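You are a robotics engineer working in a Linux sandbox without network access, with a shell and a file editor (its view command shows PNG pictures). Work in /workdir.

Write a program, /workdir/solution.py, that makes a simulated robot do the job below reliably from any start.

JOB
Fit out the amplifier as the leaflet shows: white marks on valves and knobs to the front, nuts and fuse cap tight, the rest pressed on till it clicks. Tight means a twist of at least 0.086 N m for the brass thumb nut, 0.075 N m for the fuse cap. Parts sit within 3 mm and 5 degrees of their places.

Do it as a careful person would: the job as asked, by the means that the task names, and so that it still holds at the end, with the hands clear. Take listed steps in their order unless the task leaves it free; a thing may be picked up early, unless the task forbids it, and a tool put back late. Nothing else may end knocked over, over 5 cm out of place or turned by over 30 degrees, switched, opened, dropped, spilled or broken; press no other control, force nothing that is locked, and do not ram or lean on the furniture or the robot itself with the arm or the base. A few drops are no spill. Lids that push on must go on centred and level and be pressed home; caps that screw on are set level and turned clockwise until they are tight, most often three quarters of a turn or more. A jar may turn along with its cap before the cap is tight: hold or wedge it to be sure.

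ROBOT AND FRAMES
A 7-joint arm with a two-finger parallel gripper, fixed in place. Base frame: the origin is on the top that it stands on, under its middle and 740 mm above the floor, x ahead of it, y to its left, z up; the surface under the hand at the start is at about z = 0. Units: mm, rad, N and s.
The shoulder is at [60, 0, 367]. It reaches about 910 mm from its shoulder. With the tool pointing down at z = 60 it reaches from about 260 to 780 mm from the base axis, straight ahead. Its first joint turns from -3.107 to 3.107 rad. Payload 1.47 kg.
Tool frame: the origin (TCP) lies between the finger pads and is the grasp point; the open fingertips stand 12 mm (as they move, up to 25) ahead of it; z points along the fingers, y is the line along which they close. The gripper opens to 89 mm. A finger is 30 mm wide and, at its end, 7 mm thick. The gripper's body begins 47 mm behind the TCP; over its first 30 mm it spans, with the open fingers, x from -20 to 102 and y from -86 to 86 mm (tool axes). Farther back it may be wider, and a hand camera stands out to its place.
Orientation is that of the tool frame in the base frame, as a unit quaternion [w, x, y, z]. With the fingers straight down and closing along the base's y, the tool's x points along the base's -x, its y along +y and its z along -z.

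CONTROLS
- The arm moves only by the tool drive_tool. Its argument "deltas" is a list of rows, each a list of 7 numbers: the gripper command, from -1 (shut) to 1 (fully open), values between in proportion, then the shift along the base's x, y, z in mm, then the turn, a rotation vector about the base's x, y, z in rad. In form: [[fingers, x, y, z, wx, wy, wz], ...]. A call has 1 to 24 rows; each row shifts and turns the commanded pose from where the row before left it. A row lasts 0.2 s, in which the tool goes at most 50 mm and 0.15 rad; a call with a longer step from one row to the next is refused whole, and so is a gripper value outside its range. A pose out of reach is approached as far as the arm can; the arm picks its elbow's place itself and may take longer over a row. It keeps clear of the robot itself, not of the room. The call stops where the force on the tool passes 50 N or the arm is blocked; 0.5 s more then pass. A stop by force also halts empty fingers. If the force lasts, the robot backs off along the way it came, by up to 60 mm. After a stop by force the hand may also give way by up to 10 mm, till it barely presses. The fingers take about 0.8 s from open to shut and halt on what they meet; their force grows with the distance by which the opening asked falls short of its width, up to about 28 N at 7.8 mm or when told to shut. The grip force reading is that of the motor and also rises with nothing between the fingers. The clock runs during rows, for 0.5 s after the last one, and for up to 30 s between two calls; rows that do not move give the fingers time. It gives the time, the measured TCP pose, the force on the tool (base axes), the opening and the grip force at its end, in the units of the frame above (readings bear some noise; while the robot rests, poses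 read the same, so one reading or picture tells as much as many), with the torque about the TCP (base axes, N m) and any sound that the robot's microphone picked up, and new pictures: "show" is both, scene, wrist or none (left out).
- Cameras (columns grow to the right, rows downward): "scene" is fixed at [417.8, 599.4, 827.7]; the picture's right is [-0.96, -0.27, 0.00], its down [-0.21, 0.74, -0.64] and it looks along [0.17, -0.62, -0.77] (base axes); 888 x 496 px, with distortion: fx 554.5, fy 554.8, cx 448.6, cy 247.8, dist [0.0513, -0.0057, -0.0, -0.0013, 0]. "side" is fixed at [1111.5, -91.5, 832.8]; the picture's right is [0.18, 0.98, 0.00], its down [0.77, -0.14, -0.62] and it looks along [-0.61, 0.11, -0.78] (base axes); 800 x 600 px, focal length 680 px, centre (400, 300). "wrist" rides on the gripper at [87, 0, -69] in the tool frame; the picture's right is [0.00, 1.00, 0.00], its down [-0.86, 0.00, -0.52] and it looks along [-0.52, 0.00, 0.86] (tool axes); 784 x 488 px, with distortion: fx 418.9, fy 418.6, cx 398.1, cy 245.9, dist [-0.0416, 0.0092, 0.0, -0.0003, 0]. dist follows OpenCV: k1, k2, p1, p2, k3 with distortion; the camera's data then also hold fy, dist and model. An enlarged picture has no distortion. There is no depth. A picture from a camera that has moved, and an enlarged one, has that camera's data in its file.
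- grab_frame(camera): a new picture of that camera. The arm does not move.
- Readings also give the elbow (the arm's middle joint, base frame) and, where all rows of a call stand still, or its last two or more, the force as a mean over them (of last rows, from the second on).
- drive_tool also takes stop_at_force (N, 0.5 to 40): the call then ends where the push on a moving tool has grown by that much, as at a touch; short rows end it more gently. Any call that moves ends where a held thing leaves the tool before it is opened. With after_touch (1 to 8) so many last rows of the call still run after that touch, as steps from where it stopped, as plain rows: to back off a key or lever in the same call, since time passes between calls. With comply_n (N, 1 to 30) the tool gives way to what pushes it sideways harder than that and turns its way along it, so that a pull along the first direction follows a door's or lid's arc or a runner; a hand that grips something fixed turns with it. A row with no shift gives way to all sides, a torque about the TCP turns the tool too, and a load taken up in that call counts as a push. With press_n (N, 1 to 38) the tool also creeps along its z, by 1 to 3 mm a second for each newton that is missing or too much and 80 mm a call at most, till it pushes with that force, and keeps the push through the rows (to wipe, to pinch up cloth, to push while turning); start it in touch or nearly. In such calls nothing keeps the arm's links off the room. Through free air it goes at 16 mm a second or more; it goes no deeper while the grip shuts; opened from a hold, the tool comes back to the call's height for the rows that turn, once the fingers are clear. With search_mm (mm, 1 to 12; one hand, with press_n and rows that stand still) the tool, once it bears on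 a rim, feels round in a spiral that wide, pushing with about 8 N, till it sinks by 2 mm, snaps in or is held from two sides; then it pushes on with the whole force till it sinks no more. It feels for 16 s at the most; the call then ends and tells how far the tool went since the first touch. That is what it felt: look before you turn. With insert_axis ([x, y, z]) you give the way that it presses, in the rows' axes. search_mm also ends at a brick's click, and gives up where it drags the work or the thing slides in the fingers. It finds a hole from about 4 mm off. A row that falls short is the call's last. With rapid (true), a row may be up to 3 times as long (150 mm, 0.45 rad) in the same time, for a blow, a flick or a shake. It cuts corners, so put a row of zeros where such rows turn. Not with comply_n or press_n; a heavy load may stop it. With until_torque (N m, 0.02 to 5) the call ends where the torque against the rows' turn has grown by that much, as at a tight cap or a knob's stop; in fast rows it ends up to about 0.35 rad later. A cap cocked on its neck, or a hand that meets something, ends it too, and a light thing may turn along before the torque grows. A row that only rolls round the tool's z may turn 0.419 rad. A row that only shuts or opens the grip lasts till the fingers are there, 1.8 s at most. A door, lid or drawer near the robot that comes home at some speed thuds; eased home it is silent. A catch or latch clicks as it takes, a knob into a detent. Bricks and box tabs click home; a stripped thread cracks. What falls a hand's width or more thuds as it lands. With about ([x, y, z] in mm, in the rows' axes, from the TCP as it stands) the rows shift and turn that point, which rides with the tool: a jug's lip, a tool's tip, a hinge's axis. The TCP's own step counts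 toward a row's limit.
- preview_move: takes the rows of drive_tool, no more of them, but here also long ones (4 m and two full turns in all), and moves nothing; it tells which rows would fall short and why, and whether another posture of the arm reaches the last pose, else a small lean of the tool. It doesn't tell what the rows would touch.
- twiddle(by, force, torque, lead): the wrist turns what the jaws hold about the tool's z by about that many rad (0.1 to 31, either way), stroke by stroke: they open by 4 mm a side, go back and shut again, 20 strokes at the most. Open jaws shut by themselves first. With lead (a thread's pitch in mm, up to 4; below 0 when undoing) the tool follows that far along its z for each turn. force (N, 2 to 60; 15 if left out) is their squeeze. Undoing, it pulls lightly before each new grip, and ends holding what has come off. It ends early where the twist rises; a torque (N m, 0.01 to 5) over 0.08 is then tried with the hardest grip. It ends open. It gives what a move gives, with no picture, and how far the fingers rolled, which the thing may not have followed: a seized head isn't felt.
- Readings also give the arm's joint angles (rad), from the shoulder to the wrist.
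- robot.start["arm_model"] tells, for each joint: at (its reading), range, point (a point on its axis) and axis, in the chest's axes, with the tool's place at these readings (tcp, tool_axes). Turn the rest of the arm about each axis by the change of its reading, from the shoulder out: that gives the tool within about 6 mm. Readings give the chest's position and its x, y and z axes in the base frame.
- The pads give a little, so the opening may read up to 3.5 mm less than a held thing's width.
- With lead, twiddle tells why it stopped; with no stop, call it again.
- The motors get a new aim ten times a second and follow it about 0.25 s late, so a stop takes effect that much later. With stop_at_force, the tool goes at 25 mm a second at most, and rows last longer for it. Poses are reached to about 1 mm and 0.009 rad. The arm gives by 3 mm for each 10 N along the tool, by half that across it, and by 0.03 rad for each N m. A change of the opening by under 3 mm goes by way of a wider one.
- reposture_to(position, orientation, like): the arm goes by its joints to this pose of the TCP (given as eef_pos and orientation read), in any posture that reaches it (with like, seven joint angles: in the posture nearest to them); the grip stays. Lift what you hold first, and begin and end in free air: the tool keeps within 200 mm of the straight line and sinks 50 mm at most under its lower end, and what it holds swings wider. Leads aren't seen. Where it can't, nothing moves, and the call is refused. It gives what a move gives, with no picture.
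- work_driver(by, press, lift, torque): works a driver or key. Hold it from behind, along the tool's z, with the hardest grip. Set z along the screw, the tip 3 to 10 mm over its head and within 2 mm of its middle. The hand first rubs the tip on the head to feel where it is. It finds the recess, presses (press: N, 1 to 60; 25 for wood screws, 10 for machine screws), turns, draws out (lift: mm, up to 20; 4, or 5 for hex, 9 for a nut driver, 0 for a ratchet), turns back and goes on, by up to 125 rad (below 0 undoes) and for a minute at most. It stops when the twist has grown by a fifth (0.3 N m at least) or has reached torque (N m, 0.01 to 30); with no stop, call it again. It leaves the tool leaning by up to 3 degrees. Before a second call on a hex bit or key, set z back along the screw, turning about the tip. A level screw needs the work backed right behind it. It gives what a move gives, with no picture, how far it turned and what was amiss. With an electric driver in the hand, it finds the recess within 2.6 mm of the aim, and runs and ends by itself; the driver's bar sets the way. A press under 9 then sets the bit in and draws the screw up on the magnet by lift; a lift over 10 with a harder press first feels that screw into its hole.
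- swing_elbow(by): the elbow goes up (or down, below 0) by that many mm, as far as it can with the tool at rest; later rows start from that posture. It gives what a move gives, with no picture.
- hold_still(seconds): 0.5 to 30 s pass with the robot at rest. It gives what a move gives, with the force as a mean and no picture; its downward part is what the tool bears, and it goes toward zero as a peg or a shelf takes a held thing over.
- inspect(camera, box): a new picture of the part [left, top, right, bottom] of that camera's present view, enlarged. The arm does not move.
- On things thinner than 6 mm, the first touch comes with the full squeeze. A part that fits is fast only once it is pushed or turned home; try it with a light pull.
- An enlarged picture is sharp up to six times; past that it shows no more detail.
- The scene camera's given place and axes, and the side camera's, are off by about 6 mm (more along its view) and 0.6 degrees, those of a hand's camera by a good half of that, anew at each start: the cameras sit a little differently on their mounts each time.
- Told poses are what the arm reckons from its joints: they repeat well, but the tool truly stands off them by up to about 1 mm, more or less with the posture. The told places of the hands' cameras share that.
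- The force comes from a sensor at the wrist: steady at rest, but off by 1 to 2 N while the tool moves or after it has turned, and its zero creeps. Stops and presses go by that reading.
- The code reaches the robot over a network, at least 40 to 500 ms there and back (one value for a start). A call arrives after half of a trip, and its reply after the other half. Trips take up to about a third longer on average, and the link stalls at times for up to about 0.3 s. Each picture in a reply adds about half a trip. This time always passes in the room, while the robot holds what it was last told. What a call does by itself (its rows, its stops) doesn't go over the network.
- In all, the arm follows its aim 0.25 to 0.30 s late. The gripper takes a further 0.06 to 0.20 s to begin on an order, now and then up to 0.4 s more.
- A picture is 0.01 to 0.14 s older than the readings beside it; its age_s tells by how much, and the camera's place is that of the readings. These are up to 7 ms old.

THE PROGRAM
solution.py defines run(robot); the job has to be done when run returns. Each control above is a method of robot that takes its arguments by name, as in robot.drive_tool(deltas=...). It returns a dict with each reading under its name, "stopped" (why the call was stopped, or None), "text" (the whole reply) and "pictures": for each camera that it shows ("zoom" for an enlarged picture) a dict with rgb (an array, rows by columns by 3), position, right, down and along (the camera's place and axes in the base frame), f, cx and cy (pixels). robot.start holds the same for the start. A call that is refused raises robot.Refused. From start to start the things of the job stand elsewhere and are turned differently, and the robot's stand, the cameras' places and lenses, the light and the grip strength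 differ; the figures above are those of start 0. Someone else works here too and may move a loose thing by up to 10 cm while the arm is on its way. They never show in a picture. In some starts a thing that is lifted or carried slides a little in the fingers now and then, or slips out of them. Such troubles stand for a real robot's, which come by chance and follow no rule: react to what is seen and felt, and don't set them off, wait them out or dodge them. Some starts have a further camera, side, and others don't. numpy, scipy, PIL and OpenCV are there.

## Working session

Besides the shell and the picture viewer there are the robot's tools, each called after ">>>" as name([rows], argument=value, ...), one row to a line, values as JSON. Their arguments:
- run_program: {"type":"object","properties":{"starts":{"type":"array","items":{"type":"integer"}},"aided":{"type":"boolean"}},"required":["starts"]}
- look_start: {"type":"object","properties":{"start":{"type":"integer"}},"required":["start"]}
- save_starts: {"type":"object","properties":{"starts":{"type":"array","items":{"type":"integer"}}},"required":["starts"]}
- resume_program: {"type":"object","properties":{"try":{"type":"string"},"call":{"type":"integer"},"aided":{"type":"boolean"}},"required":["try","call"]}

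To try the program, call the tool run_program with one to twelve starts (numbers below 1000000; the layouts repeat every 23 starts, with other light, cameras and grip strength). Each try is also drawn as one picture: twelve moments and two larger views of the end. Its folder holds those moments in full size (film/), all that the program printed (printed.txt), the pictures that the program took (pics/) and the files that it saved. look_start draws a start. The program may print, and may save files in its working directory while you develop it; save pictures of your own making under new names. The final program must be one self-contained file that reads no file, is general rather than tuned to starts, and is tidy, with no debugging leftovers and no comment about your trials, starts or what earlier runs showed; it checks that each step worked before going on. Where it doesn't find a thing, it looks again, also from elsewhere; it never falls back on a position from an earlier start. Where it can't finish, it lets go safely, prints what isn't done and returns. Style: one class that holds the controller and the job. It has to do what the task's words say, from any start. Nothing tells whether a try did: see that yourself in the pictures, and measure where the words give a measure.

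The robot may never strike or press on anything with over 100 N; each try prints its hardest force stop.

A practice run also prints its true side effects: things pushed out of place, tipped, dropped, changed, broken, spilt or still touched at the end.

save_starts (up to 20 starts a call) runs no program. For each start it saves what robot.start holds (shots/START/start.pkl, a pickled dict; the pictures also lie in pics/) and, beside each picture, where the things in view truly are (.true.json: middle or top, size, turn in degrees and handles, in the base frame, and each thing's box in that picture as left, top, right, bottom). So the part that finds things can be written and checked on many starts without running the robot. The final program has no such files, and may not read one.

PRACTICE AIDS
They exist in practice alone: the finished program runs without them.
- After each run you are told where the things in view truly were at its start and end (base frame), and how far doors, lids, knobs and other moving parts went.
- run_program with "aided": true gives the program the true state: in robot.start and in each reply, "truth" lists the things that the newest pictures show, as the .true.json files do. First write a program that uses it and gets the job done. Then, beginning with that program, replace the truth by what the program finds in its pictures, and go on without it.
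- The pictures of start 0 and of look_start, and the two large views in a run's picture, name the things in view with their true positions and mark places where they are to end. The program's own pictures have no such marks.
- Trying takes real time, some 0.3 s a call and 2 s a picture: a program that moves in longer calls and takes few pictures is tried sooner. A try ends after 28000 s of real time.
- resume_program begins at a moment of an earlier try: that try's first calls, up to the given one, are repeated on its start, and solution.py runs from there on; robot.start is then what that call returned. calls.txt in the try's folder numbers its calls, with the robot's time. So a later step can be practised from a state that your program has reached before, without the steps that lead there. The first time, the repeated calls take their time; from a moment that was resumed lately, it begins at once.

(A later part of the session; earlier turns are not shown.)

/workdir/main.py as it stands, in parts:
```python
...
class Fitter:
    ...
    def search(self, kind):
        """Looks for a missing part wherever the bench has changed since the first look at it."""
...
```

```bash
cd /workdir; sed -n 1270,1680p main.py
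```

```text
    def shift(self, part, way):
        """Carries a part, however it lies, to the free place that way names."""
        point, facing = way.pose
        self.opening = way.opening
        self.travel(np.r_[point[:2], self.safe_heights([way.pose])[0]], facing)
        if part.stands:
            planned = part.origin
            self.sight(part)
            point = point + part.origin - planned
        self.align(np.r_[point[:2], self.aim[0][2]], facing)
        if part.kind is FUSE and not part.stands:
            self.move(point - 5 * UP, facing, 3, stop_at_force=3)
            self.rise(1)
        else:
            self.descend((point, facing), part)
            self.align(point, facing)
        self.close_on(part, part.origin, facing * way.tilt, way.width - 1)
        if not self.move(self.aim[0] + 25 * UP, stride=5, stop_at_force=14):
            self.release()
            raise RuntimeError(f"the {part.kind.name} does not come free")
        part.origin, part.turn = way.origin, way.turn
        part.stands, part.mark_seen = not way.lying, False
        self.put_back()
        self.clear_off(0)
        if way.lying:
            self.find_again(part)

    def push(self, part, pose, stroke):
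        """Pushes a fallen part along with shut fingers."""
        self.opening = 0.0
        self.travel(np.r_[pose[0][:2], self.safe_heights([pose])[0]], pose[1])
        self.descend(pose, part)
        self.move(pose[0] + stroke, stride=5, stop_at_force=6)
        self.move(self.aim[0] - 5 * unit(stroke))
        self.clear_off(self.aim[0][2] + 60)
        self.find_again(part)

    def find_again(self, part):
        self.loose = [other for other in self.loose if other is not part]
        self.search(part.kind)

    def make_room(self, part, seat):
        """Stands the part up where the hand can take it, or moves a neighbour out of the way."""
        def distance(other):
            return np.linalg.norm((middle_of(other) - middle_of(part))[:2])

        near = [other for other in self.loose if distance(other) < 130]
        for other in sorted(near, key=lambda other: distance(other) + 130 * (other.stands and bool(other.kind.cup))):
            way = self.best_move(other)
            if way and self.frees(part, seat, other, way):
                return self.shift(other, way)
        push = None if part.stands else self.best_push(part)
        if not push:
            raise RuntimeError(f"there is no room to take the {part.kind.name}")
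        return self.push(part, *push)

    def approach(self, kind, seat):
        """Brings the open fingers over a loose part of this kind; returns the part and the grasp."""
        for _ in range(12):
            parts = [part for part in self.loose if part.kind is kind]
            if not parts:
                raise RuntimeError(f"no {kind.name} was found")
            part = min(parts, key=lambda part: (part.stands, np.linalg.norm(part.origin - seat)))
            way, planned = self.best_grasp(part, seat), part.turn
            if not way:
                self.make_room(part, seat)
                continue
            self.opening = way.opening
            self.travel(way.pose[0] + kind.lift * UP, way.pose[1])
            self.sight(part)
            turned = (part.turn * planned.inv()).as_rotvec()[2]
            if not kind.mark or part.mark_seen and abs(turned) < 0.2:
                way.pose = self.grasp_pose(kind, part.origin, way.yaw + turned, way.lean, way.width)
                return part, way
            if not part.mark_seen:
                part.turn = spin(1.4) * part.turn
        raise RuntimeError(f"the {kind.name} could not be got at")

    def close_on(self, part, origin, turn, width):
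        """Shuts the fingers on a part of this width, which stands at origin and turn."""
        self.touched = True
        self.grip(0)
        if abs(self.reading["opening"] - width) > 3:
            raise RuntimeError(f"the fingers did not close on the {part.kind.name}")
        part.width = self.reading["opening"]
        part.offset, part.tilt = self.in_hand(self.pose(), origin, turn)
        part.offset[1] = 0
        self.loose = [other for other in self.loose if other is not part]
        self.held = part

    def take(self, kind, seat):
        """Picks up the loose part of this kind that stands nearest to the seat."""
        part, way = self.approach(kind, seat)
        self.move(np.r_[way.pose[0][:2], self.aim[0][2]], way.pose[1])
        self.descend(way.pose, part)
        self.sight(part)
        self.align(*self.grasp_pose(kind, part.origin, heading(way.pose[1]), way.lean, way.width))
        self.close_on(part, part.origin, part.turn, way.width - 1)
        self.rise(25, 5)
        if self.measure_hold():
            raise RuntimeError(f"the {kind.name} slid in the fingers")

    def measure_hold(self):
        """Finds from a picture how the held part sits in the fingers; True if it has slid."""
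        part, kind = self.held, self.held.kind
        point, facing = pose = self.pose()
        origin, turn = point + facing.apply(part.offset), facing * part.tilt
        if turn.apply(UP)[2] < 0.9:
            return False
        closing = facing.apply([0, 1, 0])
        axes = np.array([np.cross(closing, UP), closing, UP])
        view = self.look_at(kind, origin - 5 * UP, turn, 14, upto=45 if kind.mark else np.inf)
        digested, twist = digest(view, origin), 0.005 * (kind is COVER)
        shifts = np.array(list(product(range(-2, 3), [0], range(-26, 9)))) @ axes
        pads = point + facing.apply([0, 0, fingertip(part.width) - 8])
        starts = []
        for angle in np.arange(-0.24, 0.25, 0.06):
            swing = Rot.from_rotvec(angle * closing)
            start = pads + swing.apply(origin - pads), swing * turn
            scores = edge_match(kind, digested, *start, shifts)
            starts.append((scores.max() - 0.2 * abs(angle), start[0] + shifts[scores.argmax()], start[1]))
        far = max((fit_pose(kind, [view], *start[1:], [0.7, 0.4, 3, 0.004, 0.03, twist], axes)
                   for start in sorted(starts, key=lambda start: -start[0])[:3]), key=lambda fit: fit[2])
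        near = fit_pose(kind, [view], origin, turn, [1, 0.4, 0.3, 0.004, 0.02, twist], axes)
        slid = far[2] > near[2] + 0.15 and np.linalg.norm(far[0] - origin) > 2.5
        origin, turn, share = far if slid else near
        if part.mark_seen:
            angle, plain = find_mark(kind, view, origin, turn)
            turn = turn * spin(angle * (plain > PLAIN_MARK))
        part.offset, part.tilt = self.in_hand(pose, origin, turn)
        self.debug = near[2], far[2], *(axes @ (far[0] - near[0]))
        return slid

    # Fitting

    def foot(self):
        """Where the held part's origin is now."""
        point, facing = self.pose()
        return point + facing.apply(self.held.offset)

    def hover(self, seat, turn):
        """Carries the held part to just over a seat."""
        part = self.held
        beside, above = self.gaps(seat + turn.apply(hull_points(part.kind)), self.obstacles())
        over = seat + (5 - above[beside < 1].min()) * UP
        twist = (self.pose()[1] * part.tilt * turn.inv()).magnitude()
        if np.linalg.norm((self.foot() - seat)[:2]) > 8 or twist > 0.3:
            self.travel(*self.bringing(part.offset, part.tilt, over + 18 * UP, turn))
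            self.measure_hold()
            self.move(*self.bringing(part.offset, part.tilt, over, turn), 5, stop_at_force=4)
            self.measure_hold()

    def gap(self, seat):
        return self.foot()[2] - seat[2]

    def lower(self, seat, turn, force):
        """Lowers the held part onto its seat until it meets this force."""
        pose = self.bringing(self.held.offset, self.held.tilt, seat - (3 + 0.3 * force) * UP, turn)
        self.move(*pose, 1.5, stop_at_force=force)

    def insert(self, seat, turn, mouth):
        """Brings the held part's foot into a seat whose mouth is this high."""
        part = self.held
        inside = mouth - (2 if part.kind.thread else 4)
        pose = self.bringing(part.offset, part.tilt, seat + (mouth + 3) * UP, turn)
        if self.gap(seat) > mouth + 8:
            self.align(np.r_[pose[0][:2], self.aim[0][2]], pose[1], part.offset)
            self.move(*pose, 5, stop_at_force=4)
        if mouth + 1 < self.gap(seat) < mouth + 8:
            self.align(*pose, part.offset)
            self.lower(seat, turn, 4)
        if self.gap(seat) > inside:
            self.measure_hold()
            self.lower(seat, turn, 9)
        if inside < self.gap(seat) < mouth + 4:
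            self.drive([STILL] * 2, press_n=10, search_mm=4, insert_axis=[0, 0, -1])
            self.relax()
        if self.gap(seat) > inside:
            raise RuntimeError(f"the {part.kind.name} does not go into its seat")

    def relax(self):
        """Gives way to whatever pushes the hand sideways."""
        force, moment = (np.hypot(*self.reading[name][:2]) for name in ("force", "moment"))
        if force > 2.5 or moment > 0.25:
            self.drive([STILL] * 2, comply_n=1)
        self.aim = self.pose()

    def clicked(self, since):
        """Whether a catch has taken since then, and has not let go again."""
        sounds = re.findall("snap|pop", " ".join(self.sounds[since:]))
        return sounds[-1:] == ["snap"]

    def press_home(self, seat, since):
        """Pushes the held part down until it clicks or, if it has no catch, rests on its seat."""
        kind = self.held.kind
        for force in (8, 16, 24, 30, None):
            if self.clicked(since) if kind.catch else self.gap(seat) < 1.5:
                return
            if not force:
                raise RuntimeError(f"the {kind.name} does not go home")
            depth = max(self.gap(seat), 0) + 3 + 0.3 * force
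            self.move(self.aim[0] - depth * UP, stride=1.5, stop_at_force=force)

    def mark_error(self, kind, seat, turn):
        """By how much the mark of the part under the hand is off the front."""
        if kind.cup:
            self.move(*self.grasp_pose(kind, seat + kind.lift * UP, self.front(), 0, kind.width))
        view = self.look_at(kind, seat, turn, 4, upto=45)
        origin, turn, _ = fit_pose(kind, [view], seat, turn, [0.7, 0.7, 0.3, 0, 0, 0])
        angle, plain = find_mark(kind, view, origin, turn)
        self.debug = np.degrees(angle), plain
        return angle if plain > PLAIN_MARK else 0.0

    def press_on(self, seat, turn, since):
        """Presses the held part home and lets go, again while it is not fast or its mark is off."""
        part, kind = self.held, self.held.kind
        for _ in range(5):
            self.press_home(seat, since)
            self.release()
            hold = self.pose()
            self.rise(kind.lift, 8)
            error = self.mark_error(kind, seat, turn) if kind.mark else 0.0
            if abs(error) < MARK_PLAY and (self.clicked(since) or not kind.catch):
                return
            self.move(hold[0] + kind.lift * UP, hold[1])
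            self.move(*hold, 5, stop_at_force=4)
            self.close_on(part, seat, turn * spin(error), part.width)
            since = len(self.sounds)
            if abs(error) >= MARK_PLAY:
                self.rise(5, 1)
                self.measure_hold()
                self.align(*self.bringing(part.offset, part.tilt, self.foot(), turn), part.offset)
        raise RuntimeError(f"the {kind.name} does not stay as it should")

    def release(self):
        part, self.held = self.held, None
        self.relax()
        self.grip(min(FULL_OPENING, part.width + 8))

    def stroke_range(self, kind, seat):
        """The widest span of yaws through which the hand can turn a part on its seat."""
        obstacles, spans = self.obstacles(), [[]]
        for yaw in bearing(seat) + np.arange(-2.6, 2.61, 0.05):
            pose = self.grasp_pose(kind, seat, yaw, 0, kind.width)
            if self.clearance(pose, kind.width + 6, obstacles) > 4:
                spans[-1].append(yaw)
            else:
                spans.append([])
        span = max(spans, key=len)
        if len(span) < 8:
            raise RuntimeError(f"there is no room to turn the {kind.name}")
        return span[0], span[-1]

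    def yaw(self):
        point, turn = self.pose()
        return bearing(point) + wrist_angle(point, turn)

    def roll(self, angle, step=0.4, **options):
        """Turns the upright tool about its own axis; False if that was stopped."""
        count = int(np.ceil(abs(angle) / step + 1e-9))
        free = self.drive([[0, 0, 0, 0, 0, angle / count]] * count, **options)
        self.aim = self.pose()
        return free

    def tighten(self, thread, width, last):
        """Turns on in small steps with the hardest grip; returns the highest twist.

        The sensor's zero shifts as the wrist turns, so it is read with open fingers at both ends.
        """
        twists = [self.reading["moment"][2]]
        self.grip(0)
        while (len(twists) < 14 and self.yaw() > last
               and np.mean(twists[-2:]) < twists[0] + thread.aim + 0.01):
            self.roll(-0.045)
            twists.append(self.reading["moment"][2])
        self.grip(width + 7)
        twists -= np.linspace(twists[0], self.reading["moment"][2], len(twists))
        return np.convolve(twists, [0.5, 0.5]).max()

    def test_thread(self, thread, width, last):
        """Turns on over a whole rib of the knurl, and further while it bears; True once tight."""
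        twists = []
        while self.yaw() > last + 0.15 and (len(twists) < 2 or max(twists[-2:]) > 0.05):
            twists.append(self.tighten(thread, width, last))
            if twists[-1] >= thread.aim or sum(twist > 1.25 * thread.tight for twist in twists) > 1:
                return True
        return False

    def screw_on(self, seat):
        """Turns the held part down its thread, stroke by stroke, until it is tight."""
        kind, thread, width = self.held.kind, self.held.kind.thread, self.held.width
        last, first = self.stroke_range(kind, seat)
        left, lead = self.gap(seat), thread.pitch / (2 * np.pi)
        if self.pose()[1].apply(UP)[2] < -0.998 and last + 0.1 < self.yaw() < first + 0.3:
            left -= lead * (self.yaw() - last)
            self.roll(last - self.yaw(), 0.25, press_n=3, until_torque=0.2)
        self.held = None
        for stroke in range(int((left + 5) / lead / (first - last))):
            self.grip(width + 7)
            self.roll(first - self.yaw())
            pose = self.grasp_pose(kind, seat + max(0, left) * UP, first, 0, kind.width)
            self.move(*pose)
            self.align(*pose)
            if left < 0.7 and self.test_thread(thread, width, last):
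                return
            self.grip(width - 3)
            if abs(self.reading["opening"] - width) > 2:
                raise RuntimeError(f"the {kind.name} is not on its thread")
            self.roll(last - self.yaw(), until_torque=0.2, **({} if stroke else {"press_n": 3}))
            left -= lead * (first - self.yaw())
        raise RuntimeError(f"the {kind.name} does not get tight")

    def seems_seated(self, kind, seat, turn):
        heights = np.arange(-3, 16)
        digested = digest(self.look_at(kind, seat, turn), seat, 3 if kind is FUSE else 1.5)
        scores = edge_match(kind, digested, seat, turn, np.outer(heights, UP))
        self.debug = scores.max(), heights[scores.argmax()]
        return scores.max() > 0.35 and heights[scores.argmax()] <= 3

    def check_seat(self, kind, seat, turn):
        """Counts the part as fitted if it is seen at its place, from here or from elsewhere."""
        self.fitted.append(Record(kind=kind, origin=seat, turn=self.frame))
        if not (self.seems_seated(kind, seat, turn)
                or any(self.seems_seated(kind, seat, turn) for _ in self.circle_round(seat))):
            self.fitted.pop()
            raise RuntimeError(f"the {kind.name} does not sit at its place")

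    def fit(self, kind, seat):
        if not self.held:
            self.take(kind, seat)
        part, since = self.held, len(self.sounds)
        cost, turn = self.best_seating(kind, part.offset, part.tilt, part.width, seat, self.obstacles())
        if cost > 1000:
            raise RuntimeError(f"there is no room to set the {kind.name} down")
        self.hover(seat, turn)
        self.insert(seat, turn, kind.entry - kind.rest)
        if kind.thread:
            self.screw_on(seat)
            self.rise(kind.lift, 8)
        else:
            self.press_on(seat, turn, since)
        self.check_seat(kind, seat, turn)

    def put_back(self):
        """Sets the held part down at its place among the loose parts."""
        part, cup = self.held, self.held.kind.cup
        if np.linalg.norm((self.foot() - part.origin)[:2]) > 8:
            self.move(self.aim[0] + 25 * UP, stride=5, stop_at_force=20)
            self.measure_hold()
        self.hover(part.origin, part.turn)
        if cup and part.stands:
            self.insert(part.origin, part.turn, cup.height)
        self.lower(part.origin, part.turn, 3)
        self.release()
        self.loose.append(part)

    def recover(self, kind):
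        """Frees the hand and looks again."""
        if self.held:
            self.put_back()
            return
        self.grip(min(FULL_OPENING, max(self.opening, self.reading["opening"] + 8)))
        self.clear_off(0)
        self.survey((self.side_of(self.aim[0]),), [kind])

    def carry_out(self, kind, seat):
        """Fits one part, with a new start after each trouble."""
        for attempt in range(7):
            try:
                if attempt:
                    self.recover(kind)
                return self.fit(kind, seat)
            except RuntimeError as trouble:
                print(f"Trouble: {trouble}.")
        raise RuntimeError(f"the {kind.name} could not be fitted")

    def withdraw(self):
        """Sets down whatever is still held, and takes the hand clear."""
        if self.held:
            self.move(self.aim[0] - 250 * UP, stride=5, stop_at_force=3)
        self.held = None
        self.grip(min(FULL_OPENING, self.reading["opening"] + 8))
        if self.frame is not None:
            self.clear_off(280)

    def run(self):
        steps = [(kind, [x, y, kind.rest]) for kind in LEAFLET for x, y in kind.seats]
        try:
            self.read_mount()
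            self.find_chassis()
            self.calibrate()
            self.overlook(0, 0)
            self.survey((1, -1), LEAFLET)
            for kind, place in steps:
                self.carry_out(kind, self.on_chassis(place))
        except (RuntimeError, self.robot.Refused) as trouble:
            print(f"Stopped: {trouble}.")
            print("Not done:", ", ".join(kind.name for kind, _ in steps[len(self.fitted):]))
        self.withdraw()


def run(robot):
    Fitter(robot).run()
```

```bash
cd /workdir; cat rig.py; echo ------; cat src/wrapper.py; echo -----; cat src/dropwrap.py; echo ----; cat b2.sh; cat brief.sh; cat pl.py
```

```text
from main import *
import pickle,time,os
np.set_printoptions(precision=2,suppress=True,linewidth=200)
NAMES={'transformer cover':COVER,'long fuse':FUSE,'brass thumb nut':NUT,'blue can capacitor':CAPACITOR,'small valve':SMALL_VALVE,'large valve':LARGE_VALVE,'valve guard':GUARD,'fuse cap':FUSE_CAP,'red lamp lens':LENS,'large volume knob':LARGE_KNOB,'small input knob':SMALL_KNOB}
SHORT=dict(zip([k.name for k in LEAFLET],'cov nut cap sv lv gu fu fc le lk sk'.split()))
def true_part(t):
    k=NAMES[t['name']]
    return Record(kind=k,origin=np.array([*t['centre'][:2],12.]),turn=spin(wrap(np.radians(t['yaw']))))
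def things(r):
    T=r.get('truth') or []
    return T['things'] if isinstance(T,dict) else T
class Spy:
    def __init__(s,robot): s.robot=robot; s.start=robot.start; s.Refused=robot.Refused; s.n=0; s.last=robot.start; s.log=open('trace.txt','w'); s.where=''; s.wall=-999
    def __getattr__(s,name):
        def call(**kw):
            s.n+=1; r=s.last=getattr(s.robot,name)(**kw)
            if name not in('inspect','grab_frame'):
                d=np.array(kw.get('deltas',[[0]*7])); o={k:v for k,v in kw.items() if k not in('deltas','show')}
                extra=[l for l in r['text'].split('\n') if l.startswith(('heard','stopped','out of','felt','the '))]
                print(s.n,s.where,'t',r['time'],'n',len(d),'g %.2f'%d[0,0],d[:,1:].sum(0),o,'p',r['eef_pos'],'F',r['force'],'M',r['moment'],'op',r['opening'],r['grasp_force'],'el',r.get('elbow'),name,'q',r['joint angles'],extra,file=s.log,flush=True)
                e=r['elbow']; s.wall=max(s.wall,-(e[0]+e[1])*.7071)
                if r['stopped'] and 'changed by as much' not in r['text'] and 'torque' not in r['text']: print('      ##',r['text'].replace('\n',' | ')[-400:])
                for l in extra:
                    if l.startswith(('heard','out of','the ')) or l.startswith('stopped') and 'changed by as much' not in l and 'torque' not in l: print('      #',s.n,'t',r['time'],l[:200])
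            return r
        return call
class Rig(Fitter):
    def __init__(s,robot):
        super().__init__(Spy(robot)); s.count_=0; s.debug=0,0; s.kind='x'; s.stack=[]; s.seen=[]
        for name in 'find_chassis calibrate scan sight take measure_hold hover insert lower press_home release screw_on tighten seems_seated approach align travel mark_error press_on identify search shift put_back'.split(): s.wrap(name)
    def wrap(s,name):
        fn=getattr(s,name)
        def call(*a,**k):
            s.stack.append(name); s.robot.where='/'.join(s.stack)
            try: r=fn(*a,**k)
            finally: s.stack.pop(); s.robot.where='/'.join(s.stack)
            h=getattr(s,'after_'+name,None)
            if h: h(r,*a)
            return r
        setattr(s,name,call)
    def t(s): return '[%d t%.0f]'%(s.robot.n,s.reading['time'])
    def fit(s,kind,seat):
        s.kind=SHORT[kind.name]; print(s.t(),'==',kind.name,s.loc(seat)); return super().fit(kind,seat)
    def survey(s,sides,wanted):
        old=[p.origin for p in s.loose]; super().survey(sides,wanted)
        print(s.t(),'survey',len(s.loose),'min %.2f'%min([p.score for p in s.loose]+[1]),'missing',[k.name for k in LEAFLET if s.lacks(k)],' '.join('%s(%.0f,%.0f %.2f)'%(SHORT[p.kind.name],*s.loc(p.origin)[:2],p.score) for p in s.loose if old and min(np.linalg.norm(p.origin-o) for o in old)>3))
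    def reposture(s,*a):
        q=s.reading['joint angles']; super().reposture(*a)
        if s.origin is not None: print(s.t(),'reposture',q[2],q[4])
    def after_calibrate(s,r): print(s.t(),'cal',s.camera_error[:3],np.degrees(s.camera_error[3:]),s.origin,'%.2f'%np.degrees(s.front()))
    def adjust(s,S):
        r=super().adjust(S); print('  BA',len(S),'%.2f %.2f'%(r.mean(),r.max())); return r
    def after_identify(s,r,kind,point,view,patch): 
        print(s.t(),'identify',SHORT[kind.name],s.loc(point),patch.sum(),r and (s.loc(middle_of(r)),'axis',s.frame.inv().apply(r.turn.apply(UP)),'%.2f'%r.score),s.told(kind,point))
    def told(s,kind,point):
        t=s.nearest(kind,point); return t and ('true',s.loc(t['centre']),t.get('tilt'))
    def shift(s,part,w):
        l=lambda R:np.degrees(np.arccos(-R.apply(UP)[2]))
        print(s.t(),'shift',SHORT[part.kind.name],s.loc(middle_of(part)),'yaw %.0f lean %.0f -> %.0f'%(np.degrees(heading(w.pose[1])),l(w.pose[1]),np.degrees(w.last_lean)),'to',s.loc(w.origin),'lying',w.lying,'drop %.0f cost %.0f'%(w.drop,w.cost),'off',w.offset); super().shift(part,w)
    def push(s,part,pose,stroke):
        print(s.t(),'push',s.loc(pose[0]),s.frame.inv().apply(stroke)); super().push(part,pose,stroke)
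    def after_approach(s,r,kind,seat):
        part,w=r
        if w: print('   grasp',s.loc(part.origin),'turn %.1f'%np.degrees((part.turn*s.frame.inv()).as_rotvec()[2]),'yaw %.0f lean %.0f cost %.0f'%(np.degrees(w.yaw),np.degrees(w.lean),w.cost))
    def nearest(s,kind,c):
        T=[t for t in things(s.robot.last) if NAMES.get(t['name']) is kind]
        return min(T,key=lambda t:np.linalg.norm(np.array(t['centre'])-c)) if T else None
    def after_measure_hold(s,r):
        p=s.held; P,R=s.pose(); turn=R*p.tilt; c=s.foot()+turn.apply(UP)*p.kind.height/2; t=s.nearest(p.kind,c)
        print('   hold',p.offset,'tilt',np.degrees((p.tilt*Rot.from_rotvec([np.pi,0,0])).as_euler('zyx')),'op',s.reading['opening'],'fit',np.array([r,*s.debug]),*(('true-est',R.inv().apply(t['centre']-c),'yaw %.1f'%np.degrees(wrap(np.radians(t['yaw'])-turn.as_euler('ZYX')[0]))) if t else ()))
    def recover(s,kind):
        print('   TROUBLE',s.t(),'at',s.loc(s.pose()[0])); super().recover(kind)
    def after_lower(s,r,*a): print('   lower %.1f'%s.gap(a[0]),'xy',(s.foot()-a[0])[:2],s.reading['force'])
    def after_press_home(s,r,seat,*a): print('   pressed',s.foot()-seat,s.reading['force'])
    def after_mark_error(s,r,kind,seat,turn):
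        t=s.nearest(kind,seat+UP*kind.height/2); print('   mark %.1f plain %.2f'%s.debug,t and t['yaw'])
    def after_tighten(s,r,*a): print(s.t(),'  tighten %.3f'%r)
    def after_seems_seated(s,r,kind,seat,turn):
        t=s.nearest(kind,seat+UP*kind.height/2); print(s.t(),'  seat' if r else '  UNSEATED','(%.2f %d)'%s.debug,t and (t['centre'],t['yaw']))
    def look(s,points):
        v=super().look(points); r=s.robot.last; s.count_+=1
        pic=dict(r['pictures']['zoom']); pic['rgb']=cv2.imencode('.png',pic['rgb'][:,:,::-1])[1]
        pic.update(p=s.reading['eef_pos'],q=s.reading['orientation'],opening=s.reading['opening'],joints=s.reading['joint angles'],truth=r.get('truth'),time=r.get('time'),error=s.camera_error,origin=s.origin,frame=s.frame,mount=s.mount,call=s.robot.n,
            held=s.held and (s.held.kind.name,s.held.offset,s.held.tilt))
        pickle.dump(pic,open(f'{s.count_:03d}_{s.kind}_{s.stack[-1] if s.stack else "x"}.pkl','wb'))
        for t in things(r):
            if t['name'] in NAMES:
                k=NAMES[t['name']]; c=np.array(t['centre'])
                known=[p.origin for p in s.loose+s.fitted if p.kind is k]+([s.foot()] if s.held and s.held.kind is k else [])
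                if s.loose and known and min(np.linalg.norm((c-o)[:2]) for o in known)>5 and not(s.held and s.held.kind is k) and (t['name'],tuple(c)) not in s.seen:
                    s.seen.append((t['name'],tuple(c))); print('   !!',s.t(),t['name'],s.loc(c),t.get('tilt'))
        return v
    def loc(s,p): return s.frame.inv().apply(np.array(p)-s.origin)
def load(n):
    c=pickle.load(open(n,'rb'))
    if c['rgb'].ndim<3: c['rgb']=cv2.imdecode(c['rgb'],1)[:,:,::-1].copy()
    return c
class Dropper(Rig):
    """practice only: lets go of the part on the way"""
    drop=None
    def drive(s,steps,**o):
        if s.drop is not None and s.held and 'travel' in s.stack and len(steps)>=4 and np.linalg.norm(np.sum(steps,0)[:2])>60:
            k=min(int(s.drop*len(steps)),len(steps),22); s.drop=None; w=min(1,2*(s.held.width+14)/FULL_OPENING-1)
            steps=list(steps)+[STILL]*2
            rows=[[-1. if i<k else w,*map(float,st)] for i,st in enumerate(steps[:k+2])]
            s.note(s.robot.drive_tool(deltas=rows,show='none')); print('   DROP',s.held.kind.name,'at',s.loc(s.foot())); s.aim=s.pose()
            s.note(s.robot.drive_tool(deltas=[[w,0,0,20,0,0,0]]*2,show='none')); s.aim=s.pose()
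            s.opening=0; return super().drive([STILL])
        return super().drive(steps,**o)

class Tester(Dropper):
    """practice only: drops chosen parts once"""
    plan={}
    def hover(s,seat,turn):
        k=SHORT[s.held.kind.name]
        if k in s.plan and 'put_back' not in s.stack: s.drop=s.plan.pop(k)
        return super().hover(seat,turn)
    def recover(s,kind):
        s.tries+=1
        if s.tries>3: raise KeyError
        super().recover(kind)
    def carry_out(s,kind,seat):
        s.tries=0
        try: super().carry_out(kind,seat)
        except (KeyError,RuntimeError):
            print('GIVEN UP',kind.name); s.withdraw(); s.fitted.append(Record(kind=kind,origin=seat,turn=s.frame))
            if kind is COVER: raise RuntimeError('cover')
            s.loose=[p for p in s.loose if p.stands]
------
import sys; sys.path.insert(0,'/workdir')
from rig import *
import traceback
def run(robot):
    out=sys.stdout; sys.stdout=open('log.txt','w',buffering=1)
    t0=time.time(); f=Rig(robot)
    try: f.run()
    except Exception: print(traceback.format_exc()[-900:])
    print('real %.0f wall %.0f fitted %d'%(time.time()-t0,f.robot.wall,len(f.fitted))); sys.stdout=out; print(open('log.txt').read().splitlines()[-1])
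-----
import sys; sys.path.insert(0,'/workdir')
from rig import *
import traceback
def run(robot):
    out=sys.stdout; sys.stdout=open('log.txt','w',buffering=1)
    t0=time.time(); f=Tester(robot); rng=np.random.default_rng(int(abs(robot.start['pictures']['scene']['position'][0])*1000)%100000)
    f.plan={str(k):round(rng.uniform(.1,1.0),2) for k in rng.choice(list(KEYS),N,replace=False)}; print(f.plan)
    try: f.run()
    except Exception: print(traceback.format_exc()[-1200:])
    print('real %.0f wall %.0f fitted %d'%(time.time()-t0,f.robot.wall,len(f.fitted))); sys.stdout=out; print(open('log.txt').read().splitlines()[-1])
KEYS='cov nut cap sv lv gu fu fc le lk sk'.split(); N=4
----
#!/bin/bash
W=${W:-150} ./brief.sh "$@" | grep -v -E "^Trouble: the .* slipped|TROUBLE|reposture|heard: thud|^\{|  ## | ## " | sed -E -e "s/'axis', //; s/'true', /T/; s/[()']//g; s/(\.[0-9])[0-9]([], ])/\1\2/g" | awk '/identify.*None/{n++; next} {if(n){print "  ("n" misses)"; n=0} print}' | awk '/ == /{k=$4 $5 $6; if(k==prev)next; prev=k} {print}'
#!/bin/bash
# unusual lines of the logs
for f in "$@"; do echo "=== $f"; grep -v -E "^   (lower|grasp|pressed)|^   hold.*fit \[ ?0\. |  seat \(|   mark -?[01]\.|  BA|snap|it sank and bears|out of reach|cal \[|tighten 0\.0[0-4]|tighten 0\.(1[3-9]|[2-9])" $f/log.txt | grep -v "^   !!" | sed -e "s#array##g" -e "s#  *# #g" | awk '/ == /{h=$0; next} {if(h){print h; h=""} print}' | cut -c1-${W:-210}; done
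import re
class Patch:
    def __init__(p,fn='/workdir/main.py'): p.fn=fn; p.s=open(fn).read()
    def rep(p,a,b,n=1):
        assert p.s.count(a)==n,(a,p.s.count(a)); p.s=p.s.replace(a,b)
    def find(p,name):
        m=re.search(r'\n(    @staticmethod\n)?    def %s\(.*?(?=\n    (?:def |@|# )|\n\ndef |\Z)'%name,p.s,re.S); assert m,name; return m
    def method(p,name,new):
        m=p.find(name); p.s=p.s[:m.start()]+('\n'+new.strip('\n')+'\n' if new else '')+p.s[m.end():]
    def after(p,name,new):
        m=p.find(name); p.s=p.s[:m.end()]+'\n'+new.strip('\n')+'\n'+p.s[m.end():]
    def func(p,name,new):
        m=re.search(r'\n(@[^\n]*\n)?def %s\(.*?(?=\n\n\n)'%name,p.s,re.S); assert m,name
        p.s=p.s[:m.start()]+('\n'+new.strip('\n') if new else '')+p.s[m.end()+(0 if new else 2):]
    def save(p): open(p.fn,'w').write(p.s)
```

```bash
cd /workdir; ls runs | tail -8; W=150 ./b2.sh runs/029_start23 | head -80; cat runs/029_start23/printed.txt | tail -5; ls runs/029_start23 | grep -v pkl
```

```text
028_start26
028_start3
029_start13
029_start23
029_start26
029_start4
029_start5
029_start7
=== runs/029_start23
[52 t88] survey 16 min 0.6 missing [] 
[52 t88] == transformer cover [ 0. 62. 0.]
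 DROP transformer cover at [-49.6 67.7 79.1]
[83 t153] identify cov [-103.1 75.3 30. ] 2612 [-77.2, 64.7, 24.0], [ 0. , 0.0, -1. ], 0.6 T[-77.7, 64.2, 25.2], 0
[83 t153] survey 16 min 0.6 missing [] cov-77,64 0.64
[83 t153] shift cov [-77.2 64.7 24.0] yaw 131 lean 53 -> -38 to [ 315.4 -111.3 -15. ] lying True drop 0 cost 478 off [11.1 0.3 2.0]
[119 t259] identify cov [ 351.4 -108.2 -24. ] 3390 [335.4, -99.8, -14.9], [-0.8, -0.5 , 0. ], 0.6 T[335.1, -99.8, -1
[119 t259] shift cov [335.4 -99.8 -14.9] yaw 165 lean 53 -> -37 to [ 336. -100. -50.] lying False drop 0 cost 83 off [16.2 -0. 28.4]
 hold [20.0 0.0 33.9 ] tilt [ 0.5 40.7 -0.3 ] op 54.1 fit [ 1. 0. 0.3 -0.2 0.0 -7.0] true-est [-2.2 0.1 -6.2] yaw -179.8
 hold [20.0 0.0 33.8] tilt [ 0.5 40.7 -0.3 ] op 54.1 fit [ 0. 0.2 0.2 -3.6 0.1 -23.6] true-est [-1.9 0.2 -7.2] yaw 179.8
[409 t779] == capacitor [-90. 62. 0.]
Trouble: the capacitor is no longer where it was.
[423 t800] survey 13 min 0.6 missing [] cap154,42 0.70
[600 t1079] == valve guard [-90. 0. 0.]
 DROP valve guard at [-166.4 -1.5 102.6]
[623 t1116] identify gu [-137.7 -27.2 -28. ] 2347 [-164.6 , -16.7, -4.8], [ 0.5, -0.2, 0.7], 0.6 T[-164.0, -17.7, -
[623 t1116] survey 7 min 0.6 missing [] gu-187,-6 0.63
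[623 t1116] shift gu [-164.6 -16.7 -4.8] yaw 110 lean 7 -> 49 to [-336. 82. -50.] lying False drop 0 cost 55 off [-40.8 0. 54.1 ]
 # 637 t 1155.8 the forearm leant on something, up to 4 N
[712 t1275] == fuse cap [-96. -54. 12.]
[945 t1576] tighten 0.105
[974 t1618] == large knob [ -0. -54. 3.]
 DROP large knob at [ 99.3 -80.8 37.2]
[1008 t1674] identify lk [ 171.7 -127.1 -32. ] 614 [ 167.3, -120.0, -39.6], [ 0.0, -0.0, -1. ], 0.7 T[ 167.6 , -120.3
[1008 t1674] survey 2 min 0.7 missing [] lk167,-120 0.71
[1008 t1674] shift lk [ 167.3 -120.0 -39.6] yaw -99 lean 67 -> -22 to [-336.0 92. -32.0] lying True drop 0 cost 473 off [-1.5 -0. 15.1]
[1034 t1730] identify lk [-182.7 208.4 48. ] 455 [-193.0, 217.0, 65.8], [-0.0, 0.8, 0.5], 0.4 T[-335.1 , 82.7, -30.
[1034 t1730] shift lk [-193.0 217.0 65.8] yaw 47 lean 23 -> 10 to [-336. 92. -32.1] lying True drop 0 cost 483 off [-0.6 -0. 22.1]
Trouble: the fingers did not close on the large knob.
[1059 t1772] identify lk [-182.3 208.6 48. ] 466 [-193.2, 218.1, 64.6], [0. , 0.8, 0.5], 0.4 T[-335.1 , 82.7, -30.73
[1059 t1772] survey 2 min 0.4 missing [] 
[1059 t1772] shift lk [-193.2 218.1 64.6] yaw 45 lean 0 -> 32 to [-282.5 91.6 -32.1] lying True drop 0 cost 517 off [-6.5 0. 27.2 ]
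Trouble: the fingers did not close on the large knob.
  (3 misses)
[1101 t1875] identify lk [-343.8 93.4 -32. ] 355 [-335.6, 82.9, -31.8 ], [-0.0, -1. , 0.0], 0.5 T[-335.1 , 82.7, -30.
[1101 t1875] survey 2 min 0.5 missing [] lk-335,93 0.54
[1101 t1875] shift lk [-335.6 82.9 -31.8 ] yaw 44 lean 0 -> -1 to [-336. 92. -32.] lying True drop 0 cost 419 off [-8.2 -0. 12.4]
[1116 t1911] identify lk [-183.3 208.0 48. ] 451 [-193.3, 217.4, 65.3], [-0.0, 0.8, 0.5], 0.4 T[-336.5, 84.1, -30.
[1116 t1911] shift lk [-193.3 217.4 65.3] yaw 47 lean 15 -> 18 to [-282.5 91.6 -32.1] lying True drop 0 cost 488 off [-0.9 0. 23.9]
Trouble: the fingers did not close on the large knob.
GIVEN UP large knob
[1127 t1933] == small knob [ 70. -54. 3.]
 DROP small knob at [197.8 -86.3 -1. ]
[1151 t1969] survey 1 min 0.6 missing [] 
 # 1175 t 2005.2 the tool went since the first touch: [-0.4, -0.4, -8.6]
real 3201 wall 142 fitted 16
real 3201 wall 142 fitted 16
calls.txt
film
film.png
log.txt
pics
printed.txt
solution.py
trace.txt
```

```bash
cd /workdir; python3 - <<'E'
import re,glob
for f in sorted(glob.glob('runs/02[5-9]_start*/trace.txt')):
    rows=[]
    for l in open(f):
        m=re.search(r' el \[([^\]]*)\]',l)
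        if not m: continue
        e=[float(x) for x in m.group(1).split(',')]
        w=-(e[0]+e[1])*.7071
        if w>115 or 'leant' in l: rows.append((round(w),l[:330]))
    if rows:
        print(f,len(rows))
        for r in rows[:5]: print('   ',r[0],re.sub(r'\s+',' ',r[1])[:300])
E
grep -h leant runs/02*/log.txt; cat wall.py | head -30
```

```text
runs/028_start23/trace.txt 1
    120 857 search/travel t 1656.7 n 13 g 1.00 [ 148.52 -279.14 214.64 -0.21 -0.18 1.24] {} p [457.6, -98.0, 329.8] F [0.3, -0.7, -0.7] M [0.08, 0.0, 0.03] op 88.8 0.1 el [-44.0, -125.2, 617.0] drive_tool q [0.637, -0.684, -0.826, 2.576, -0.773, 0.775, 0.567] [] 
runs/029_start23/trace.txt 2
    142 84 take/approach/shift/travel t 189.4 n 24 g 0.44 [ -4.01 10.86 -17.17 -0.28 -0.21 2.96] {} p [516.6, -127.6, 159.3] F [0.6, -0.7, -1.1] M [0.11, -0.01, 0.07] op 64.0 0.0 el [50.0, -251.0, 526.2] drive_tool q [-1.805, 0.932, 1.199, 2.431, -1.054, 0.269, -0.394] [] 
    -17 637 take/approach/shift/put_back/hover t 1155.8 n 4 g -1.00 [ -0.64 -0.84 -17.85 0. 0. -0. ] {'stop_at_force': 4} p [670.1, -321.6, 82.3] F [-0.1, 0.0, -0.1] M [-0.01, 0.0, 0.0] op 44.8 27.4 el [246.0, -222.1, 437.1] drive_tool q [-0.944, 1.168, 0.396, 1.194, 0.628, 0.911, -1.988] ['the forearm lean
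runs/029_start5/trace.txt 5
    42 586 take/approach/shift/put_back/hover/travel t 718.2 n 24 g -1.00 [ 1.32 -245.61 -44.28 1.37 0.14 -1.76] {} p [664.6, -331.3, 102.2] F [0.0, 1.1, 1.0] M [-0.15, 0.15, -0.19] op 44.8 27.9 el [202.1, -261.9, 357.9] drive_tool q [-1.196, 1.47, 0.749, 1.009, 0.593, 1.129, -2.126] ['the forearm leant on
    35 588 take/approach/shift/put_back/hover t 719.7 n 4 g -1.00 [ -0.04 0.65 -18.6 0.01 0. 0. ] {'stop_at_force': 4} p [666.9, -333.1, 91.0] F [-0.1, -0.3, -0.2] M [0.0, 0.01, 0.02] op 44.8 26.9 el [207.9, -256.9, 344.3] drive_tool q [-1.168, 1.518, 0.745, 0.932, 0.585, 1.157, -2.122] ['the forearm leant
    35 590 take/approach/shift/put_back/lower t 721.9 n 12 g -1.00 [ -3.23 4.04 -16.93 0.01 0. 0. ] {'stop_at_force': 3} p [667.4, -335.9, 92.4] F [-0.2, 0.2, -0.5] M [0.01, -0.02, -0.04] op 44.8 27.9 el [207.9, -256.9, 344.3] drive_tool q [-1.169, 1.517, 0.747, 0.93, 0.585, 1.152, -2.133] ['the forearm le
    34 591 take/approach/shift/put_back/release t 723.4 n 1 g 0.19 [0. 0. 0. 0. 0. 0.] {} p [668.0, -335.6, 93.1] F [0.0, 0.1, -0.3] M [0.03, -0.04, 0.01] op 52.8 0.1 el [208.9, -256.9, 344.0] drive_tool q [-1.166, 1.52, 0.747, 0.92, 0.581, 1.161, -2.131] ['the forearm leant on something, up to 20 N'] 
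    43 592 take/approach/shift t 724.7 n 4 g 0.19 [ 0. 0. 32.19 0. 0. 0. ] {} p [667.5, -333.1, 120.7] F [0.1, 0.0, -0.2] M [0.02, -0.03, 0.01] op 52.8 0.1 el [201.1, -262.0, 368.0] drive_tool q [-1.199, 1.44, 0.757, 1.018, 0.597, 1.138, -2.115] ['the forearm leant on something, up to 15 N'] 
      ## , 605.8] | joints allow a turn about the tool's z of: [2.967, -3.665] | the forearm leant on something, up to 85 N | chest position: [0.1, 0.0, 367.1] | chest axes: [[1.0, 0.0, 0.0], [0.0, 1.0, 0.0], [0.0, 0.0, 1.0]] | hardest press of base, trunk or arm so far: 84 N | stops so far: 1 | stopped in row 4: the arm was blocked (forearm on something outside); the commanded pose is now the measured one
      # 94 t 144.4 the forearm leant on something, up to 85 N
      ## , 603.0] | joints allow a turn about the tool's z of: [2.967, -3.665] | the forearm leant on something, up to 80 N | chest position: [0.1, 0.0, 367.1] | chest axes: [[1.0, 0.0, 0.0], [0.0, 1.0, 0.0], [0.0, 0.0, 1.0]] | hardest press of base, trunk or arm so far: 84 N | stops so far: 2 | stopped in row 6: the arm was blocked (forearm on something outside); the commanded pose is now the measured one
      # 96 t 148.0 the forearm leant on something, up to 80 N
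      ## 1, 599.0] | joints allow a turn about the tool's z of: [2.967, -3.84] | the forearm leant on something, up to 86 N | chest position: [0.1, 0.0, 367.1] | chest axes: [[1.0, 0.0, 0.0], [0.0, 1.0, 0.0], [0.0, 0.0, 1.0]] | hardest press of base, trunk or arm so far: 86 N | stops so far: 3 | stopped in row 4: the arm was blocked (forearm on something outside); the commanded pose is now the measured one
      # 98 t 151.5 the forearm leant on something, up to 86 N
      # 637 t 1155.8 the forearm leant on something, up to 4 N
      # 586 t 718.2 the forearm leant on something, up to 4 N
      # 588 t 719.7 the forearm leant on something, up to 26 N
      ## ts allow a turn about the tool's z of: [5.236, -1.047] | the forearm leant on something, up to 34 N | chest position: [-0.2, 0.4, 367.0] | chest axes: [[1.0, 0.0, 0.0001], [0.0, 1.0, -0.0002], [-0.0001, 0.0002, 1.0]] | hardest press of base, trunk or arm so far: 54 N | stops so far: 1 | stopped in row 8: the arm was blocked (forearm on something outside); the commanded pose is now the measured one
      # 590 t 721.9 the forearm leant on something, up to 34 N
      # 591 t 723.4 the forearm leant on something, up to 20 N
      # 592 t 724.7 the forearm leant on something, up to 15 N
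import re,sys
for l in open(sys.argv[1]):
    m=re.search(r"el \[(.*?)\]",l); e=[float(x) for x in m.group(1).split(',')]; w=-(e[0]+e[1])*.7071
    if w>float(sys.argv[2]) or 'swing' in l: print(l.split(' n ')[0],re.search(r"p \[.*?\]",l).group(0),e,'wall %.0f'%w,'SWING' if 'swing' in l else '')
```

View /workdir/start0/pics/000_side.png

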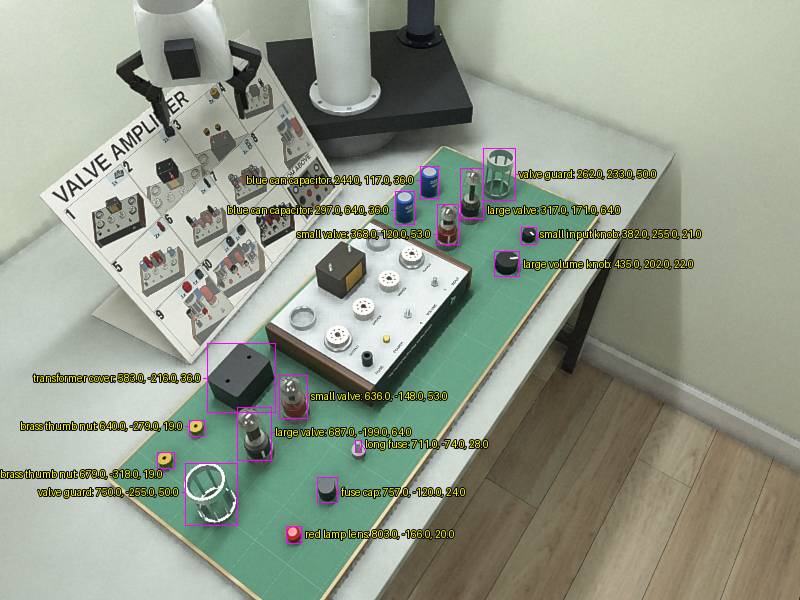

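```bash
cd /workdir; W=170 ./b2.sh runs/029_start13 runs/029_start4 | cut -c1-170 | head -120
```

```text
=== runs/029_start13
[48 t76] survey 16 min 0.5 missing [] 
[48 t76] == transformer cover [-0. 62. 0.]
 DROP transformer cover at [-0.4 61.5 79.3]
[79 t138] identify cov [-71.8 64.6 36. ] 2733 [-48.9, 59.7, 40.3 ], [ 0.9, 0.1, -0.2], 0.6 T[-48.9, 60.0, 41.2], 74
[79 t138] survey 16 min 0.6 missing [] cov-71,57 0.63
[79 t138] shift cov [-48.9 59.7 40.3 ] yaw 142 lean 38 -> 68 to [ 336. -100. -49.9] lying False drop 0 cost 109 off [-17.4 0. 26.9]
 hold [-17.2 -0.3 27.2] tilt [179.7 -67.1 0.0] op 54.0 fit [ 0. 0.5 0.6 -1.7 -0.2 -11.9 ] true-est [-0.3 0.7 -0.1] yaw -0.2
Trouble: the transformer cover does not go into its seat.
Trouble: the transformer cover does not go into its seat.
Trouble: the transformer cover does not go into its seat.
GIVEN UP transformer cover
Stopped: cover.
Not done: brass thumb nut, brass thumb nut, capacitor, capacitor, small valve, small valve, large valve, large valve, valve guard, valve guard, fuse, fuse cap, lamp lens,
real 557 wall 28 fitted 1
=== runs/029_start4
[50 t75] survey 16 min 0.5 missing [] 
[509 t730] == valve guard [-90. -0. 0.]
 DROP valve guard at [-89.7 1.2 126.8]
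  (26 misses)
[774 t1878] survey 6 min 0.6 missing [valve guard] 
Trouble: the valve guard does not go into its seat.
Trouble: the valve guard does not go into its seat.
Trouble: the valve guard does not go into its seat.
GIVEN UP valve guard
[865 t2032] == valve guard [90. -0. 0.]
Trouble: no valve guard was found.
Trouble: the arm was held up on its way.
Trouble: the arm was held up on its way.
  (2 misses)
[908 t2165] identify gu [-175.2 158.9 -40. ] 841 [-202.4, 173.9, 24.6], [-0.1, 0.4, -0.8], 0.5 T[-89.7, 0.1, 38.9], 0
[908 t2165] survey 6 min 0.5 missing [] gu-196,156 0.54
Trouble: there is no room to take the valve guard.
GIVEN UP valve guard
[911 t2180] == fuse [-96. -54. 0.]
 # 937 t 2227.1 the tool went since the first touch: [0.2, -0.8, -1.9]
[1204 t2519] == lamp lens [-52. -54. 0.]
 DROP lamp lens at [-135.3 -70.0 49.0]
[1231 t2556] survey 3 min 0.6 missing [] le-197,-89 0.82
 hold [ 0. 0.2 32.0] tilt [-70.1 -6.5 -0.2] op 16.3 fit [ 1. 0.3 0.5 0.3 -0.0 -3.7 ] true-est [ 6.4 0.0 -5.7] yaw -86.0
Trouble: the lamp lens does not go home.
 hold [ 1.0 0.0 26.1] tilt [-70.1 -3.3 -0.2 ] op 16.3 fit [ 1. 0.4 0.6 -1.3 -0.1 5.8] true-est [ 5.0 -0.3 -5.0] yaw -85.0
 hold [-2.2 -0.0 32.1] tilt [-69.6 -0.1 -0.2] op 16.8 fit [ 1. 0.3 0.5 2.2 -0.1 -3.6] true-est [ 6.4 0.2 -5.0] yaw -85.0
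Trouble: the lamp lens slid in the fingers.
 # 1309 t 2685.2 the tool went since the first touch: [0.4, 0.8, 0.0]
Trouble: the lamp lens does not go into its seat.
GIVEN UP lamp lens
[1313 t2691] == large knob [ 0. -54. 3.]
 DROP large knob at [ 24.9 -61.3 47.9]
[1350 t2746] identify lk [ 47.4 -75.0 16. ] 653 [ 61.3, -69.8, 17.0], [-0.2, -0.4, 0.8], 0.6 T[ 60.9, -69.8, 17.9], 28
[1350 t2746] survey 2 min 0.6 missing [] lk64,-66 0.67
[1350 t2746] shift lk [ 61.3 -69.8 17.0] yaw 17 lean 22 -> 5 to [-336. 82. -50.] lying False drop 0 cost 31 off [-1.4 -0. 29.1]
[1390 t2818] == small knob [ 70. -54. 3.]
 DROP small knob at [172.2 -80.3 11.8]
[1413 t2846] survey 1 min 0.6 missing [] 
real 4572 wall 38 fitted 16
```

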